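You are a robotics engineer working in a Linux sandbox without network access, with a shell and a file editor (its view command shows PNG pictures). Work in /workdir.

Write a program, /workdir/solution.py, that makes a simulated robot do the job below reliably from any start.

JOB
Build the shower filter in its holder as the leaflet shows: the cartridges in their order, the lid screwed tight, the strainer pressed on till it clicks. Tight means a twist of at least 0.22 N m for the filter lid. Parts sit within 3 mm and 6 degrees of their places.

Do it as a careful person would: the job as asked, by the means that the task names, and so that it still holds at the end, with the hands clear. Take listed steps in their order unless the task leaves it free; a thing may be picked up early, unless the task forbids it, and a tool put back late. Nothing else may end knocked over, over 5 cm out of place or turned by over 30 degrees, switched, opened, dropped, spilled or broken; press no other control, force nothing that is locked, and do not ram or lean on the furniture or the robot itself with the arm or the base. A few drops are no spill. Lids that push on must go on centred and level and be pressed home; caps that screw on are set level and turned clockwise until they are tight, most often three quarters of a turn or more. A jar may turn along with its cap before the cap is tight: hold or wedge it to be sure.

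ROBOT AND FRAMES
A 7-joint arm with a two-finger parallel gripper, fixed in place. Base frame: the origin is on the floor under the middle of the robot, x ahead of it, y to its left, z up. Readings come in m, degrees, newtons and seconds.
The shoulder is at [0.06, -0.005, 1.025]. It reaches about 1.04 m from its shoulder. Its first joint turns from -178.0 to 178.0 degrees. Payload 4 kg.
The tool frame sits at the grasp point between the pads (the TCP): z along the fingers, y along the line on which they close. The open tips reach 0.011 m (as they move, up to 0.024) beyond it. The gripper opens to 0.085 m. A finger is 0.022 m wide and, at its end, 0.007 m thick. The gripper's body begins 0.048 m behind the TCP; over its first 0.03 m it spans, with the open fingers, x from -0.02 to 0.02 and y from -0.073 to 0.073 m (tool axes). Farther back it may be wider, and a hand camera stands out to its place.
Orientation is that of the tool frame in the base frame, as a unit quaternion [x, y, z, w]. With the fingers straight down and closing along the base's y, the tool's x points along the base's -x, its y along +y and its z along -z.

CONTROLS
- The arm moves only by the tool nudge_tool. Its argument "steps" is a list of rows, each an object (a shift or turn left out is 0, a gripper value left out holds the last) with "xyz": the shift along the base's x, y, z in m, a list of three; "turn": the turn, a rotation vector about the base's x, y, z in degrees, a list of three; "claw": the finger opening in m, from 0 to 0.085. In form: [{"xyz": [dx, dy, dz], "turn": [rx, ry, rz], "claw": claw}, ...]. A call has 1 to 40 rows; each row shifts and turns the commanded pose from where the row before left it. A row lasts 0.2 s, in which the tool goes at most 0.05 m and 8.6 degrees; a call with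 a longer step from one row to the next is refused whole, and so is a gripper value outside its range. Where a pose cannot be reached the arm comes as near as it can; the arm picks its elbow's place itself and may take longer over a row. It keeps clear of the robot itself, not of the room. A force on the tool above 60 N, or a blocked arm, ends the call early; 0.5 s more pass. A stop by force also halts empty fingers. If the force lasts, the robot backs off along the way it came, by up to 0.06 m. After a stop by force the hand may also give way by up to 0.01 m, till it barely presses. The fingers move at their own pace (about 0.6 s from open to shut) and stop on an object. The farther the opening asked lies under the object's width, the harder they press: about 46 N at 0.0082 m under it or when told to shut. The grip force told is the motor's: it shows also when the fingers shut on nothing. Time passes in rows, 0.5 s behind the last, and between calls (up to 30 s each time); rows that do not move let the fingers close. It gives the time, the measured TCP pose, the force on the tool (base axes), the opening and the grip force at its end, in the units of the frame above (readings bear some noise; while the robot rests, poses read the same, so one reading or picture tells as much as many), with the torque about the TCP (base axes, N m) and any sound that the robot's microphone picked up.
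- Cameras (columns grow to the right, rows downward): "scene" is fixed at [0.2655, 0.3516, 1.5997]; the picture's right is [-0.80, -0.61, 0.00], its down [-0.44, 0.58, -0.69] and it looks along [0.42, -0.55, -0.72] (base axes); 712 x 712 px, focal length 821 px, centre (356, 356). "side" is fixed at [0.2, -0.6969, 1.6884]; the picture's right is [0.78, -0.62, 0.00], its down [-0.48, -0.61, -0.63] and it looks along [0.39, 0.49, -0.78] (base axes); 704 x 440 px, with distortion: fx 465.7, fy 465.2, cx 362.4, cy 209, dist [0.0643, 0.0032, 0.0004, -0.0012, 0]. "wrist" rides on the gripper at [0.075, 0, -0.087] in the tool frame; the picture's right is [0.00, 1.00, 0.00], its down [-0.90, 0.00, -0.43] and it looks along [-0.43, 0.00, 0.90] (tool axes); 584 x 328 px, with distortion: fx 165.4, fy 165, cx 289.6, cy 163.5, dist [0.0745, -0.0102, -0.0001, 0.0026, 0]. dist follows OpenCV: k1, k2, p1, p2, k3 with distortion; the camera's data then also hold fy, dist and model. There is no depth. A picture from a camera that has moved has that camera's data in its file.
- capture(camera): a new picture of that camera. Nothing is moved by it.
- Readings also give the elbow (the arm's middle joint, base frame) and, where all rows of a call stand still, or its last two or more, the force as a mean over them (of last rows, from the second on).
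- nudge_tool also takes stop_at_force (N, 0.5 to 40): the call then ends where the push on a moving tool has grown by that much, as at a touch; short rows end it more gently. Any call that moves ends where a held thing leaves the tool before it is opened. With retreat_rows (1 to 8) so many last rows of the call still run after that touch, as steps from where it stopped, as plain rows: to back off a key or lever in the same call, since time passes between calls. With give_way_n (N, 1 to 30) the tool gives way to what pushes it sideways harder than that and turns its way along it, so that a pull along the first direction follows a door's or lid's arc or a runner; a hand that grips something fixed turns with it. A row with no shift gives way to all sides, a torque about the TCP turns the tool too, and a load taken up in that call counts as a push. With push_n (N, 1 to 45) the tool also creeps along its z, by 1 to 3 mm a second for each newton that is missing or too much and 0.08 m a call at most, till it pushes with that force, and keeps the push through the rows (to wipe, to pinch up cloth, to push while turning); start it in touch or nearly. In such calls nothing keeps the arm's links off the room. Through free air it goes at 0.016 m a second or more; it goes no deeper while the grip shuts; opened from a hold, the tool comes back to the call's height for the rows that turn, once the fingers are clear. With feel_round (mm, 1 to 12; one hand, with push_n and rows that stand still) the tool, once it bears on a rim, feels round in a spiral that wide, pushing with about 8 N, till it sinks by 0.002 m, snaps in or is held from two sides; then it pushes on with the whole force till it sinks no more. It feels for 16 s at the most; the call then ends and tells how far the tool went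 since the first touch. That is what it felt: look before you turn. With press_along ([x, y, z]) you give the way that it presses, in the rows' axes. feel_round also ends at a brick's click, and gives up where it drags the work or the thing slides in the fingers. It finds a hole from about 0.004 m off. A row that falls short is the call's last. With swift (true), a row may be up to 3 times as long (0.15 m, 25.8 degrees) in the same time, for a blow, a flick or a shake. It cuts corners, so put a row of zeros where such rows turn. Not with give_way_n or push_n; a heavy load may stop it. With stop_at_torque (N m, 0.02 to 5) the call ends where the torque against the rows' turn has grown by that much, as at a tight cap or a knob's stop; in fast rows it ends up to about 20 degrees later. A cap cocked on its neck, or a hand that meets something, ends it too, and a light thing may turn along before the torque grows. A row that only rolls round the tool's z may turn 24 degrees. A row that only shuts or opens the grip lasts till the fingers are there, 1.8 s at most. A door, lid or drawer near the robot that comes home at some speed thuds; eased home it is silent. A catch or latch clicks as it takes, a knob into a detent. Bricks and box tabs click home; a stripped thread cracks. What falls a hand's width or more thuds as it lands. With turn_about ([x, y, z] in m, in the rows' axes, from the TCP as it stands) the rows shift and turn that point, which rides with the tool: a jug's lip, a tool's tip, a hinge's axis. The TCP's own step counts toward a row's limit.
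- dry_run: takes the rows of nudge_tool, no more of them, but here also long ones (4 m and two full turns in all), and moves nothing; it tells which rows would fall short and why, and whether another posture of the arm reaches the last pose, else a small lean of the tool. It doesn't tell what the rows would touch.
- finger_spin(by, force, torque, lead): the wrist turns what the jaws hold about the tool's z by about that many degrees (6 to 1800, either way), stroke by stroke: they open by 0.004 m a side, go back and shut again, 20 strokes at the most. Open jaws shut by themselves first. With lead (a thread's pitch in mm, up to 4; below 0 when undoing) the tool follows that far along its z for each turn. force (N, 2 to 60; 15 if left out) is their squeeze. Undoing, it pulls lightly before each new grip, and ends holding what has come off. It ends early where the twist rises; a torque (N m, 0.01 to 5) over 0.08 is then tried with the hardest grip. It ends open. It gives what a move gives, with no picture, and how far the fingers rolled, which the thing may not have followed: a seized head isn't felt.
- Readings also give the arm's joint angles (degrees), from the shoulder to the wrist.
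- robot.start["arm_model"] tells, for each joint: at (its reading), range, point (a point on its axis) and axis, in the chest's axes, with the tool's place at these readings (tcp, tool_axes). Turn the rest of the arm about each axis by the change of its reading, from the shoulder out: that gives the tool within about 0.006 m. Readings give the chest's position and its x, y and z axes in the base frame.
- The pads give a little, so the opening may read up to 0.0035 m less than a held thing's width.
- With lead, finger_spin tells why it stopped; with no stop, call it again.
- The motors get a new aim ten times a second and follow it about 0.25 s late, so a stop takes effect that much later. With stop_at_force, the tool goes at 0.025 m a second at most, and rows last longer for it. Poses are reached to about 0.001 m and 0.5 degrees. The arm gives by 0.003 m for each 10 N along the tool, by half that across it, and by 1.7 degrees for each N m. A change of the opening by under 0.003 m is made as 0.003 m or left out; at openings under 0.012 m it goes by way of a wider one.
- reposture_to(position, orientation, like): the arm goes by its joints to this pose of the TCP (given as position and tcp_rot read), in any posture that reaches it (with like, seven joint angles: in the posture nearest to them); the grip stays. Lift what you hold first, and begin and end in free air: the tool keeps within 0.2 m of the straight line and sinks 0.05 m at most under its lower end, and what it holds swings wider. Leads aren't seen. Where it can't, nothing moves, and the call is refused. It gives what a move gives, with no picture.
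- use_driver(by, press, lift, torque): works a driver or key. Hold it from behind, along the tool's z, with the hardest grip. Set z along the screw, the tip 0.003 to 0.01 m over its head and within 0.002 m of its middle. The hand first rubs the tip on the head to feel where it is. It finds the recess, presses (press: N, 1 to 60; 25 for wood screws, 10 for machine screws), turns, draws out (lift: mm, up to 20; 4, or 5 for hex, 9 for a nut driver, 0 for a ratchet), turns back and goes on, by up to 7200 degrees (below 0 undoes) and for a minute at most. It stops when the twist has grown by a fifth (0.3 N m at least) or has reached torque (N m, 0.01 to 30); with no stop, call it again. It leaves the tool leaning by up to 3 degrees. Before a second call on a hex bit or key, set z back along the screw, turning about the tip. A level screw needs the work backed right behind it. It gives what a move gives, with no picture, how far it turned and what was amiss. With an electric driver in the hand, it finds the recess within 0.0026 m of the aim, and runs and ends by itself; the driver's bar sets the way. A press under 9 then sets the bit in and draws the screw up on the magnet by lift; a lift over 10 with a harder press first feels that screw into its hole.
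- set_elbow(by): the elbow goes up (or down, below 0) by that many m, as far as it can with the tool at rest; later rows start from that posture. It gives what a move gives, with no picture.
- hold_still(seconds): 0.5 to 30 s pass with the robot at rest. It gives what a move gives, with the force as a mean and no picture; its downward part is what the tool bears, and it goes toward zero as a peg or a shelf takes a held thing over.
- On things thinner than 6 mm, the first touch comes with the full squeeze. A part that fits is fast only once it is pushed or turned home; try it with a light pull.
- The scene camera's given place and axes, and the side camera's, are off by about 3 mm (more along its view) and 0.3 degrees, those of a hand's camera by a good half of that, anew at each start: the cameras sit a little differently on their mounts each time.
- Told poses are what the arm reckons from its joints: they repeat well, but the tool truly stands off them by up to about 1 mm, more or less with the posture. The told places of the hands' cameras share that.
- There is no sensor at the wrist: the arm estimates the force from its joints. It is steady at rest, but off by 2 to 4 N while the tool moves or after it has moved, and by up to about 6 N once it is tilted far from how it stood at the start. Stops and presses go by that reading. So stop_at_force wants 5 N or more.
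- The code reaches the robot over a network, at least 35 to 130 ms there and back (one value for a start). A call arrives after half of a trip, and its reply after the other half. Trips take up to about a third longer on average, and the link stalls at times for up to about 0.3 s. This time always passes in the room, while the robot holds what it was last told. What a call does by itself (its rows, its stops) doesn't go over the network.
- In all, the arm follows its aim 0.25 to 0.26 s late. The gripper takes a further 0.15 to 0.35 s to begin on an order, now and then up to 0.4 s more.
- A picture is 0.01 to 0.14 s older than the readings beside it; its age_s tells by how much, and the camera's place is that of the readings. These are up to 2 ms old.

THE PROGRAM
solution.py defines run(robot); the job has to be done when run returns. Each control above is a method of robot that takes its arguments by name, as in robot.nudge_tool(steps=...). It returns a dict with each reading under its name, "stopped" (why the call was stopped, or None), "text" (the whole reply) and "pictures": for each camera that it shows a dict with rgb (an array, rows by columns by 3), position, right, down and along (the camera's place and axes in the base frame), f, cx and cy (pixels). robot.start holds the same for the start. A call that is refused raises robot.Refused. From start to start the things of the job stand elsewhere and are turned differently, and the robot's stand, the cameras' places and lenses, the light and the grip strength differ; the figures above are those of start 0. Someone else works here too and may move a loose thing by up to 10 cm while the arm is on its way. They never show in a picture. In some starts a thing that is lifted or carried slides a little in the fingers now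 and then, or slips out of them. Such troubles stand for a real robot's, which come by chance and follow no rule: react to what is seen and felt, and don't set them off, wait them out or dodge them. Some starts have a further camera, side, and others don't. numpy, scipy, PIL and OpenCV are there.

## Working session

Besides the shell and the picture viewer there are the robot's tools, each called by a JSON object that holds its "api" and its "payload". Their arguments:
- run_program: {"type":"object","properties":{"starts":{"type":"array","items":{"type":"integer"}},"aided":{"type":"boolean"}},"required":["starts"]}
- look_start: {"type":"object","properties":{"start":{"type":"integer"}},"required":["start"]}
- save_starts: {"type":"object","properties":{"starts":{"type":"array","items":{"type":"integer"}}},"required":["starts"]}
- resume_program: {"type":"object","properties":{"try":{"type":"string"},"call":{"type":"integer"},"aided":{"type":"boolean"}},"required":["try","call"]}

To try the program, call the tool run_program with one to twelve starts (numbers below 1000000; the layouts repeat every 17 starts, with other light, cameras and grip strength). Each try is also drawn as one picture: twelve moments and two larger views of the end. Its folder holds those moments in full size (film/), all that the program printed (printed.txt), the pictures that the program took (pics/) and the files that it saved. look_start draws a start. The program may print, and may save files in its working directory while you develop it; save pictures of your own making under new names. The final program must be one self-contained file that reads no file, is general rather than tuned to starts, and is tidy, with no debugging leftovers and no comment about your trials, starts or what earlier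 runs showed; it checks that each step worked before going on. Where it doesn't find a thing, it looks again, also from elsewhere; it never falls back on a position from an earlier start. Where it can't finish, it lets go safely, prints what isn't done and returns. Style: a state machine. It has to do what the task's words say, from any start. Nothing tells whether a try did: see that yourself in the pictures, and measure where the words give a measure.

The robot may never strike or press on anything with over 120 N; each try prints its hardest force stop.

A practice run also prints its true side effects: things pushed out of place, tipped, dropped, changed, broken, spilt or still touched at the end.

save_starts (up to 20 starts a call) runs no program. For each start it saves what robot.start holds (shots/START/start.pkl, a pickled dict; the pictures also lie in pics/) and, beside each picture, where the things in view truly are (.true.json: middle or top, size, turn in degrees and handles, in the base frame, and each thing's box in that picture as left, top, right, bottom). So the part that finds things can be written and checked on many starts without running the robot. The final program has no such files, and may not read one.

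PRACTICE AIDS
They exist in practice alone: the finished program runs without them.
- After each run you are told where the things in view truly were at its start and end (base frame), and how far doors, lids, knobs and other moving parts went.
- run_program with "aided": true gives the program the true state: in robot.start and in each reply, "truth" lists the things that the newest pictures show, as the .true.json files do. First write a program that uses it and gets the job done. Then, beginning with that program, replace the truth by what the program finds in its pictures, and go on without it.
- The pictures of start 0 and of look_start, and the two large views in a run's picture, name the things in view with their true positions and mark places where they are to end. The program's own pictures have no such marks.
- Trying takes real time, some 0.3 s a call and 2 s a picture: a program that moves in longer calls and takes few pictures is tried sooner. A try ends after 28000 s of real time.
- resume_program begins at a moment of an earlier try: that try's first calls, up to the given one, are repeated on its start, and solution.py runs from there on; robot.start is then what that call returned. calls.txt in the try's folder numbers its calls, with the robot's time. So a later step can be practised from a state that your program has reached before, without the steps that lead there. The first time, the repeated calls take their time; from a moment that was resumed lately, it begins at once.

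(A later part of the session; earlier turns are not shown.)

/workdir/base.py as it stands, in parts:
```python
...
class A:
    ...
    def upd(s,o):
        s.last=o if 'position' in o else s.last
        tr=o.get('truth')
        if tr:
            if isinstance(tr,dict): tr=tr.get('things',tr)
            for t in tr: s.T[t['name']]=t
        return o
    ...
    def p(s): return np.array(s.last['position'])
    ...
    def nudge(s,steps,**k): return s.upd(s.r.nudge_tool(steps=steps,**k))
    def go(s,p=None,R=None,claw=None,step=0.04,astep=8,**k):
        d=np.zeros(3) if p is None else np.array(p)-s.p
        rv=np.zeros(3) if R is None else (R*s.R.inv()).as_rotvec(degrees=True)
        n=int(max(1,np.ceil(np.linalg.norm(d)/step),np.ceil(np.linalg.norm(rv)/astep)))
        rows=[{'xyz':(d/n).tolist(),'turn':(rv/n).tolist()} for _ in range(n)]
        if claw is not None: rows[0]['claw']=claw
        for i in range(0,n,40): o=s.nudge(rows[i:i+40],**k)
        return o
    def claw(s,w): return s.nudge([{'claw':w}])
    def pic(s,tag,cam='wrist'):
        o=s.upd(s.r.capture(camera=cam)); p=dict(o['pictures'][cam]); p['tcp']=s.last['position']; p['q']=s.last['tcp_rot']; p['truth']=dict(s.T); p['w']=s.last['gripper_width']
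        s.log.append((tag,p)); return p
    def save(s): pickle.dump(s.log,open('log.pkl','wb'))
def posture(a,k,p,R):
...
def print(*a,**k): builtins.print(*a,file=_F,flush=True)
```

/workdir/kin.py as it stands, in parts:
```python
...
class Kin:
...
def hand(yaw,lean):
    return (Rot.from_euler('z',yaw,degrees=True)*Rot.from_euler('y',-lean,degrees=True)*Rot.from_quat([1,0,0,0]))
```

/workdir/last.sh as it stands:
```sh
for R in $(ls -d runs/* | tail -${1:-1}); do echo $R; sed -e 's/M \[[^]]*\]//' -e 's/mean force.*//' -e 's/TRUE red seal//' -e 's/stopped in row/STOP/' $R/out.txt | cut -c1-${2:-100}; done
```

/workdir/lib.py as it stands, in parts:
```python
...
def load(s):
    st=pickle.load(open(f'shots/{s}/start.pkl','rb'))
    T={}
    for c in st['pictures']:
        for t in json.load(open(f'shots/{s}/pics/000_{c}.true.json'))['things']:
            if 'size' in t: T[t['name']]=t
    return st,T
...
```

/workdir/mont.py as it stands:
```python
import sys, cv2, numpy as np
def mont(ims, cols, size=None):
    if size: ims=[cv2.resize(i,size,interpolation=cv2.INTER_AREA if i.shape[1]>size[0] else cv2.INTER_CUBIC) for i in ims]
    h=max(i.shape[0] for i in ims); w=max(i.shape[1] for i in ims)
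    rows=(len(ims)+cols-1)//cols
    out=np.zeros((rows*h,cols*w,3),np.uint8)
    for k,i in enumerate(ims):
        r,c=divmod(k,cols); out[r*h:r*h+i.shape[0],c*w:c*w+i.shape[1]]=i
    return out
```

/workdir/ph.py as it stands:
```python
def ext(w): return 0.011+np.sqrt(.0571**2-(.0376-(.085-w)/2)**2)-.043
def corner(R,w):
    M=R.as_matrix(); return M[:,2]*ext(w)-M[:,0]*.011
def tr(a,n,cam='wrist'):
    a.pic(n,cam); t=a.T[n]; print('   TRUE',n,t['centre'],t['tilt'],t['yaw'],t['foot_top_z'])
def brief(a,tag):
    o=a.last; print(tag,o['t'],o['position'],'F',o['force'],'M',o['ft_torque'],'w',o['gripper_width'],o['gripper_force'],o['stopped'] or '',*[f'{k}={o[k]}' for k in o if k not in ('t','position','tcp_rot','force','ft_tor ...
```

```bash
cd /workdir; cat > t.py <<'E'
def run(robot):
    a=A(robot); k=Kin(robot.start)
    n='red seal'; c=np.array(a.T[n]['centre'])
    R=hand(90,0)
    posture(a,k,[.55,.1,1.05],R)
    def look():
        a.pic('x'); return np.array(a.T[n]['centre'])
    def res(tag): 
        c=look(); print(tag,'w',a.last['gripper_width'],a.last['gripper_force'],'F',a.last['force'],'tcp',a.last['position'],'ring',c,a.T[n]['tilt'],a.T[n]['yaw'])
    a.go(c+[0,0,.1],R,claw=.066); c=look()
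    g=np.array([c[0],c[1],.8182+ext(.045)])
    a.go(g+[0,0,.02]); a.go(g); a.go(g); a.claw(.056); res('56'); a.claw(.044); a.nudge([{},{}]); res('44')
    a.go(g+[0,0,.02],step=.004); res('up')
    if a.T[n]['centre'][2]>.83:
        a.go(g+[-.03,.07,.02]); a.go(g+[-.03,.07,-.007]); a.claw(.066); res('set')
    elif np.linalg.norm(look()[:2]-c[:2])<.03:
        a.go(c+[0,0,.06],claw=0.); a.go(np.array([c[0],c[1],.8195+.025])); a.go(a.p+[-.03,.08,0],step=.01); res('dragged')
    a.go(a.p+[0,0,.06])
    for L,wall,w in [(35,0,.052),(35,0,.049),(35,0,.044),(35,1,.003),(35,1,0),(0,1,.003)]:
        c=look(); yaw=20; R=hand(yaw,L); fw=np.array([np.cos(np.radians(yaw)),np.sin(np.radians(yaw)),0]); sd=np.array([-fw[1],fw[0],0])
        g=np.array([c[0],c[1],.8085])-(corner(R,w)+fw*.001 if L else R.as_matrix()[:,2]*ext(w))+sd*.025*wall
        print('---',L,wall,w)
        a.go(g+[0,0,.03],R,claw=.018 if wall else .066); a.go(g); a.go(g); a.claw(w); a.nudge([{},{}]); res(' grip')
        a.go(g+[0,0,.02],step=.005); res(' up'); a.go(g+[0,0,.06]); a.go(g+[0,0,.02]); robot.hold_still(seconds=5); res(' later')
        a.go(g+[0,0,.001]); a.claw(.018 if wall else .066); a.go(g+[0,0,.04])
    a.save()
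E
cat kin.py base.py ph.py t.py > solution.py
```

```text
(no output)
```

{"api": "run_program", "payload": {"starts": [15], "aided": true}}

```text
start 15: the program ran to its end; ended at 133 s after 115 calls; force stops 1, the hardest at 60 N; side effects: none; picture: runs/010_start15/film.png
truly, at the start (base frame, m): red seal middle [0.578, 0.07, 0.819], turned -84.0 degrees; white filter cartridge middle [0.55, -0.28, 0.818], turned 22.0 degrees; black filter cartridge middle [0.435, 0.027, 0.818], turned 165.0 degrees; orange filter cartridge middle [0.478, -0.276, 0.818], turned 121.0 degrees; clear sleeve middle [0.539, 0.289, 0.844], turned -11.0 degrees; filter lid middle [0.519, -0.389, 0.825], turned -131.0 degrees; blue strainer middle [0.498, -0.147, 0.816], turned 98.0 degrees; filter foot middle [0.554, -0.084, 0.868], turned -84.0 degrees; filter work board middle [0.539, -0.085, 0.812], turned -84.0 degrees
truly, at the end (base frame, m): red seal middle [0.582, 0.064, 0.818], turned -84.0 degrees; white filter cartridge middle [0.548, -0.275, 0.818], turned 23.0 degrees; black filter cartridge middle [0.433, 0.031, 0.818], turned 165.0 degrees; orange filter cartridge middle [0.478, -0.272, 0.818], turned 122.0 degrees; clear sleeve middle [0.535, 0.294, 0.844], turned -9.0 degrees; filter lid middle [0.52, -0.385, 0.825], turned -131.0 degrees; blue strainer middle [0.497, -0.143, 0.816], turned 99.0 degrees; spare toothbrush head middle [0.675, 0.201, 0.838], turned -84.0 degrees; filter foot middle [0.554, -0.079, 0.868], turned -83.0 degrees; spare toothbrush head middle [0.672, 0.231, 0.838], turned -84.0 degrees; filter work board middle [0.539, -0.08, 0.812], turned -84.0 degrees; filter leaflet middle [0.757, -0.062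, 0.933], turned -84.0 degrees; tweezers middle [0.674, 0.307, 0.803], turned -4.0 degrees; eyelash curler middle [0.74, 0.299, 0.803], turned 14.0 degrees; makeup drawer middle [0.602, 0.337, 0.659], slid to 0.0 (shut 0.0, open 0.425); pacifier middle [0.662, 0.416, 0.823], turned -84.0 degrees
truly, parts that move: roller set lid turns from 0 (shut) to 92 (open) degrees: -0 at the start, -0 to -0 on the way, -0 at the end; nail care drawer slides from 0 (shut) to 425 (open) mm: 0 at the start, 0 to 0 on the way, 0 at the end; makeup drawer slides from 0 (shut) to 425 (open) mm: 0 at the start, 0 to 0 on the way, 0 at the end
```

```bash
cd /workdir; ./last.sh 1 130
```

```text
runs/010_start15
posture [11.4 26.6  0.  71.  -0.  82.4 78.6]
[11.1, 26.7, -0.5, 70.7, 0.4, 82.7, 78.5] 5.1
56 w 0.0564 0.1 F [0.1, 1.0, 0.5] tcp [0.5773, 0.0699, 0.8406] ring [0.578 0.07  0.819] 0 -84.0
44 w 0.0444 1.0 F [-1.4, -0.7, 5.0] tcp [0.578, 0.0702, 0.8437] ring [0.578 0.07  0.819] 0 -84.0
up w 0.0444 0.1 F [0.1, -0.5, -2.9] tcp [0.5776, 0.0695, 0.8576] ring [0.578 0.07  0.819] 0 -84.0
dragged w 0.0 33.3 F [-0.5, -1.1, 0.7] tcp [0.5488, 0.1503, 0.8444] ring [0.579 0.076 0.819] 14 -79.0
--- 35 0 0.052
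 grip w 0.0547 10.0 F [0.3, -3.6, 0.7] tcp [0.5768, 0.0722, 0.8329] ring [0.579 0.074 0.822] 21 -82.0
 up w 0.0523 0.1 F [0.4, -0.2, -1.1] tcp [0.5744, 0.0771, 0.8513] ring [0.58  0.079 0.818] 17 -82.0
 later w 0.0523 0.1 F [-2.2, -0.7, -1.4] tcp [0.5752, 0.0751, 0.8516] ring [0.58  0.079 0.818] 17 -82.0
--- 35 0 0.049
 grip w 0.0552 24.3 F [0.3, -2.5, 0.0] tcp [0.5765, 0.0721, 0.8325] ring [0.579 0.076 0.824] 31 -88.0
 up w 0.0547 23.1 F [1.5, -12.3, -31.3] tcp [0.5718, 0.0741, 0.8353] ring [0.574 0.077 0.824] 23 -89.0
 later w 0.0492 0.1 F [-1.8, -1.2, -2.2] tcp [0.5756, 0.077, 0.8517] ring [0.573 0.083 0.818] 17 -91.0
--- 35 0 0.044
 grip w 0.0552 0.4 F [-0.8, 2.7, -1.9] tcp [0.5727, 0.0717, 0.8385] ring [0.578 0.073 0.82 ] 0 -87.0
 up w 0.0547 0.1 F [-0.8, -2.0, -3.1] tcp [0.5685, 0.0809, 0.8529] ring [0.577 0.075 0.819] 0 -87.0
 later w 0.0547 0.0 F [-2.0, -1.2, -1.8] tcp [0.5686, 0.0822, 0.853] ring [0.577 0.075 0.819] 0 -87.0
--- 35 1 0.003
 grip w 0.006 16.5 F [-14.2, -6.9, 37.7] tcp [0.5645, 0.0877, 0.8454] ring [0.579 0.067 0.819] 17 -87.0
 up w 0.006 16.0 F [-7.5, -6.0, 17.8] tcp [0.5649, 0.0876, 0.8455] ring [0.579 0.067 0.819] 17 -87.0
 later w 0.006 15.5 F [-0.9, 0.5, -1.1] tcp [0.5648, 0.0879, 0.8557] ring [0.579 0.068 0.83 ] 16 -86.0
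--- 35 1 0
 grip w 0.0048 37.5 F [-13.4, -3.4, 37.2] tcp [0.5664, 0.0888, 0.8454] ring [0.581 0.068 0.819] 12 -83.0
 up w 0.0048 37.4 F [-6.5, -0.6, 18.2] tcp [0.5667, 0.0887, 0.8456] ring [0.581 0.068 0.819] 12 -83.0
 later w 0.0043 37.7 F [-1.2, 0.4, -1.7] tcp [0.5669, 0.0873, 0.8549] ring [0.58  0.066 0.832] 4 -83.0
--- 0 1 0.003
 grip w 0.0077 16.8 F [-11.2, -5.5, 36.9] tcp [0.5725, 0.0896, 0.8438] ring [0.58  0.068 0.819] 14 -84.0
 up w 0.0077 16.0 F [-5.2, -4.8, 19.3] tcp [0.5725, 0.0896, 0.8438] ring [0.58  0.068 0.819] 14 -84.0
 later w 0.0077 16.7 F [-1.0, -1.5, 1.2] tcp [0.5719, 0.089, 0.853] ring [0.579 0.067 0.829] 13 -84.0
```

```bash
cd /workdir; cat >> ph.py <<'E'
def rolled(psi,phi,side=1,pitch=0):
    u=np.array([np.cos(np.radians(psi)),np.sin(np.radians(psi)),0])
    R=Rot.from_rotvec(np.cross(u,[0,0,1.])*phi,degrees=True)*hand(psi+90*side,pitch)
    return R,u
def settle(a,g,n=3):
    for _ in range(n):
        if np.linalg.norm(a.p-g)<.0003: break
        a.nudge([{'xyz':(g-a.p).tolist()},{}])
E
cat > t.py <<'E'
def run(robot):
    a=A(robot); k=Kin(robot.start)
    n='red seal'; c0=c=np.array(a.T[n]['centre']); f=np.array(a.T['filter foot']['centre'])
    def look():
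        a.pic('x'); return np.array(a.T[n]['centre'])
    def res(tag): 
        c=look(); print(tag,'w',a.last['gripper_width'],a.last['gripper_force'],'F',a.last['force'],'tcp',a.last['position'],'ring',c,a.T[n]['tilt'],a.T[n]['yaw'],(a.last['stopped'] or '')[:40])
    R,u=rolled(10,35)
    posture(a,k,[.55,.1,1.0],R)
    V=[(35,.002,.003),(42,.0025,.003),(30,.002,.003),(38,.0025,.0)]
    for i,(phi,d,w) in enumerate(V):
        R,u=rolled(10,phi); z=R.as_matrix()[:,2]
        a.go(c0+[-.04,0,.06],R,claw=.014); c=look()
        if np.linalg.norm(c-c0)>.0025: print('off'); break
        g=np.array([c[0],c[1],.8195])-u*.025+z*(d-ext(.005))
        print('---',phi,d,w,g)
        a.go(g+[0,0,.012]); settle(a,g+[0,0,.012]); a.go(g,step=.004,stop_at_force=8); res(' at'); a.claw(w); a.nudge([{},{}]); res(' grip')
        a.go(g+[0,0,.015],step=.004); res(' up')
        if a.T[n]['centre'][2]>.826:
            if i==len(V)-1: break
            off=np.array(a.T[n]['centre'])-c; off[2]=0
            a.go(g+[0,0,.001]-off,step=.004,stop_at_force=8); a.claw(.014); res(' back')
        else: a.claw(.014)
        a.go(g+[0,0,.03])
    if a.T[n]['centre'][2]>.826:
        a.go(a.p+[0,0,.12]); c=look(); h=a.p+(f-c)*[1,1,0]; a.go(h); settle(a,h); res('over')
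        h[2]=g[2]+.0305; a.go(h+[0,0,.008],stop_at_force=8); res('near'); a.go(h,step=.003,stop_at_force=6); res('down'); a.claw(.014); res('open'); a.go(a.p+[-.02,0,.05]); res('away')
    a.save()
E
cat kin.py base.py ph.py t.py > solution.py
```

```text
(no output)
```

{"api": "run_program", "payload": {"starts": [15], "aided": true}}

```text
start 15: the program ran to its end; ended at 55 s after 61 calls; force stops 0; side effects: none; picture: runs/011_start15/film.png
truly, at the start (base frame, m): red seal middle [0.578, 0.07, 0.819], turned -84.0 degrees; white filter cartridge middle [0.55, -0.28, 0.818], turned 22.0 degrees; black filter cartridge middle [0.435, 0.027, 0.818], turned 165.0 degrees; orange filter cartridge middle [0.478, -0.276, 0.818], turned 121.0 degrees; clear sleeve middle [0.539, 0.289, 0.844], turned -11.0 degrees; filter lid middle [0.519, -0.389, 0.825], turned -131.0 degrees; blue strainer middle [0.498, -0.147, 0.816], turned 98.0 degrees; filter foot middle [0.554, -0.084, 0.868], turned -84.0 degrees; filter work board middle [0.539, -0.085, 0.812], turned -84.0 degrees
truly, at the end (base frame, m): red seal middle [0.579, 0.07, 0.819], turned -79.0 degrees; white filter cartridge middle [0.55, -0.28, 0.818], turned 22.0 degrees; black filter cartridge middle [0.435, 0.027, 0.818], turned 165.0 degrees; orange filter cartridge middle [0.478, -0.276, 0.818], turned 121.0 degrees; clear sleeve middle [0.539, 0.289, 0.844], turned -11.0 degrees; filter lid middle [0.519, -0.389, 0.825], turned -131.0 degrees; blue strainer middle [0.498, -0.147, 0.816], turned 98.0 degrees; filter foot middle [0.554, -0.084, 0.868], turned -84.0 degrees; filter work board middle [0.54, -0.085, 0.812], turned -84.0 degrees; spare toothbrush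 head middle [0.675, 0.201, 0.838], turned -84.0 degrees; spare toothbrush head middle [0.672, 0.231, 0.838], turned -84.0 degrees; filter leaflet middle [0.757, -0.062, 0.933], turned -84.0 degrees; tweezers middle [0.674, 0.307, 0.803], turned -4.0 degrees; eyelash curler middle [0.74, 0.299, 0.803], turned 14.0 degrees; nail care drawer middle [0.658, -0.173, 0.659], slid to 0.0 (shut 0.0, open 0.425); makeup drawer middle [0.602, 0.337, 0.659], slid to 0.0 (shut 0.0, open 0.425)
truly, parts that move: roller set lid turns from 0 (shut) to 92 (open) degrees: -0 at the start, -0 to -0 on the way, -0 at the end; nail care drawer slides from 0 (shut) to 425 (open) mm: 0 at the start, 0 to 0 on the way, 0 at the end; makeup drawer slides from 0 (shut) to 425 (open) mm: 0 at the start, 0 to 0 on the way, 0 at the end
```

```bash
cd /workdir; ./last.sh 1 150
```

```text
runs/011_start15
posture [ 12.4   9.5   0.2 116.9   3.7  18.7  84.8]
[13.3, 9.5, 1.4, 116.9, 2.4, 18.7, 86.2] 5.1
--- 35 0.002 0.003 [0.54035998 0.06336305 0.83838108]
 at w 0.0139 0.1 F [-1.1, 0.0, 0.1] tcp [0.5408, 0.0627, 0.8382] ring [0.578 0.07  0.819] 0 -84.0 
 grip w 0.0041 0.2 F [-0.9, 0.1, 1.8] tcp [0.5406, 0.0627, 0.8396] ring [0.579 0.07  0.819] 0 -85.0 
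 up w 0.0036 0.0 F [-0.7, 1.0, -3.2] tcp [0.5403, 0.0633, 0.8518] ring [0.579 0.07  0.819] 0 -85.0 
--- 42 0.0025 0.003 [0.53952045 0.06303869 0.83625757]
 at w 0.0137 0.1 F [-2.3, -0.1, 0.2] tcp [0.5389, 0.0627, 0.8366] ring [0.579 0.07  0.819] 0 -85.0 
 grip w 0.0 30.6 F [-5.2, -0.2, 4.5] tcp [0.5376, 0.0623, 0.8391] ring [0.579 0.07  0.819] 0 -83.0 
 up w 0.0 0.0 F [-2.2, 0.2, -1.0] tcp [0.5414, 0.0635, 0.8481] ring [0.579 0.07  0.819] 0 -83.0 STOP 4: the held thing left th
--- 30 0.002 0.003 [0.54303012 0.06365754 0.83946149]
 at w 0.0139 0.1 F [-0.7, 1.0, 0.7] tcp [0.5429, 0.0637, 0.8395] ring [0.579 0.07  0.819] 0 -83.0 
 grip w 0.0019 0.5 F [-0.6, 0.1, -0.2] tcp [0.5425, 0.0642, 0.8421] ring [0.579 0.071 0.819] 0 -80.0 STOP 2: the held thing left th
 up w 0.0019 0.1 F [-1.1, 0.2, -3.9] tcp [0.5433, 0.0633, 0.8547] ring [0.579 0.071 0.819] 0 -80.0 
--- 38 0.0025 0.0 [0.54070784 0.06424806 0.83726928]
 at w 0.0139 0.1 F [-1.0, 1.0, 0.5] tcp [0.5404, 0.0638, 0.8375] ring [0.579 0.071 0.819] 0 -80.0 
 grip w 0.0 33.4 F [-4.2, 0.3, 5.5] tcp [0.54, 0.064, 0.841] ring [0.579 0.071 0.82 ] 0 -79.0 
 up w 0.0 32.1 F [-1.2, 1.8, -4.0] tcp [0.5415, 0.0648, 0.849] ring [0.579 0.07  0.819] 0 -79.0 
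```

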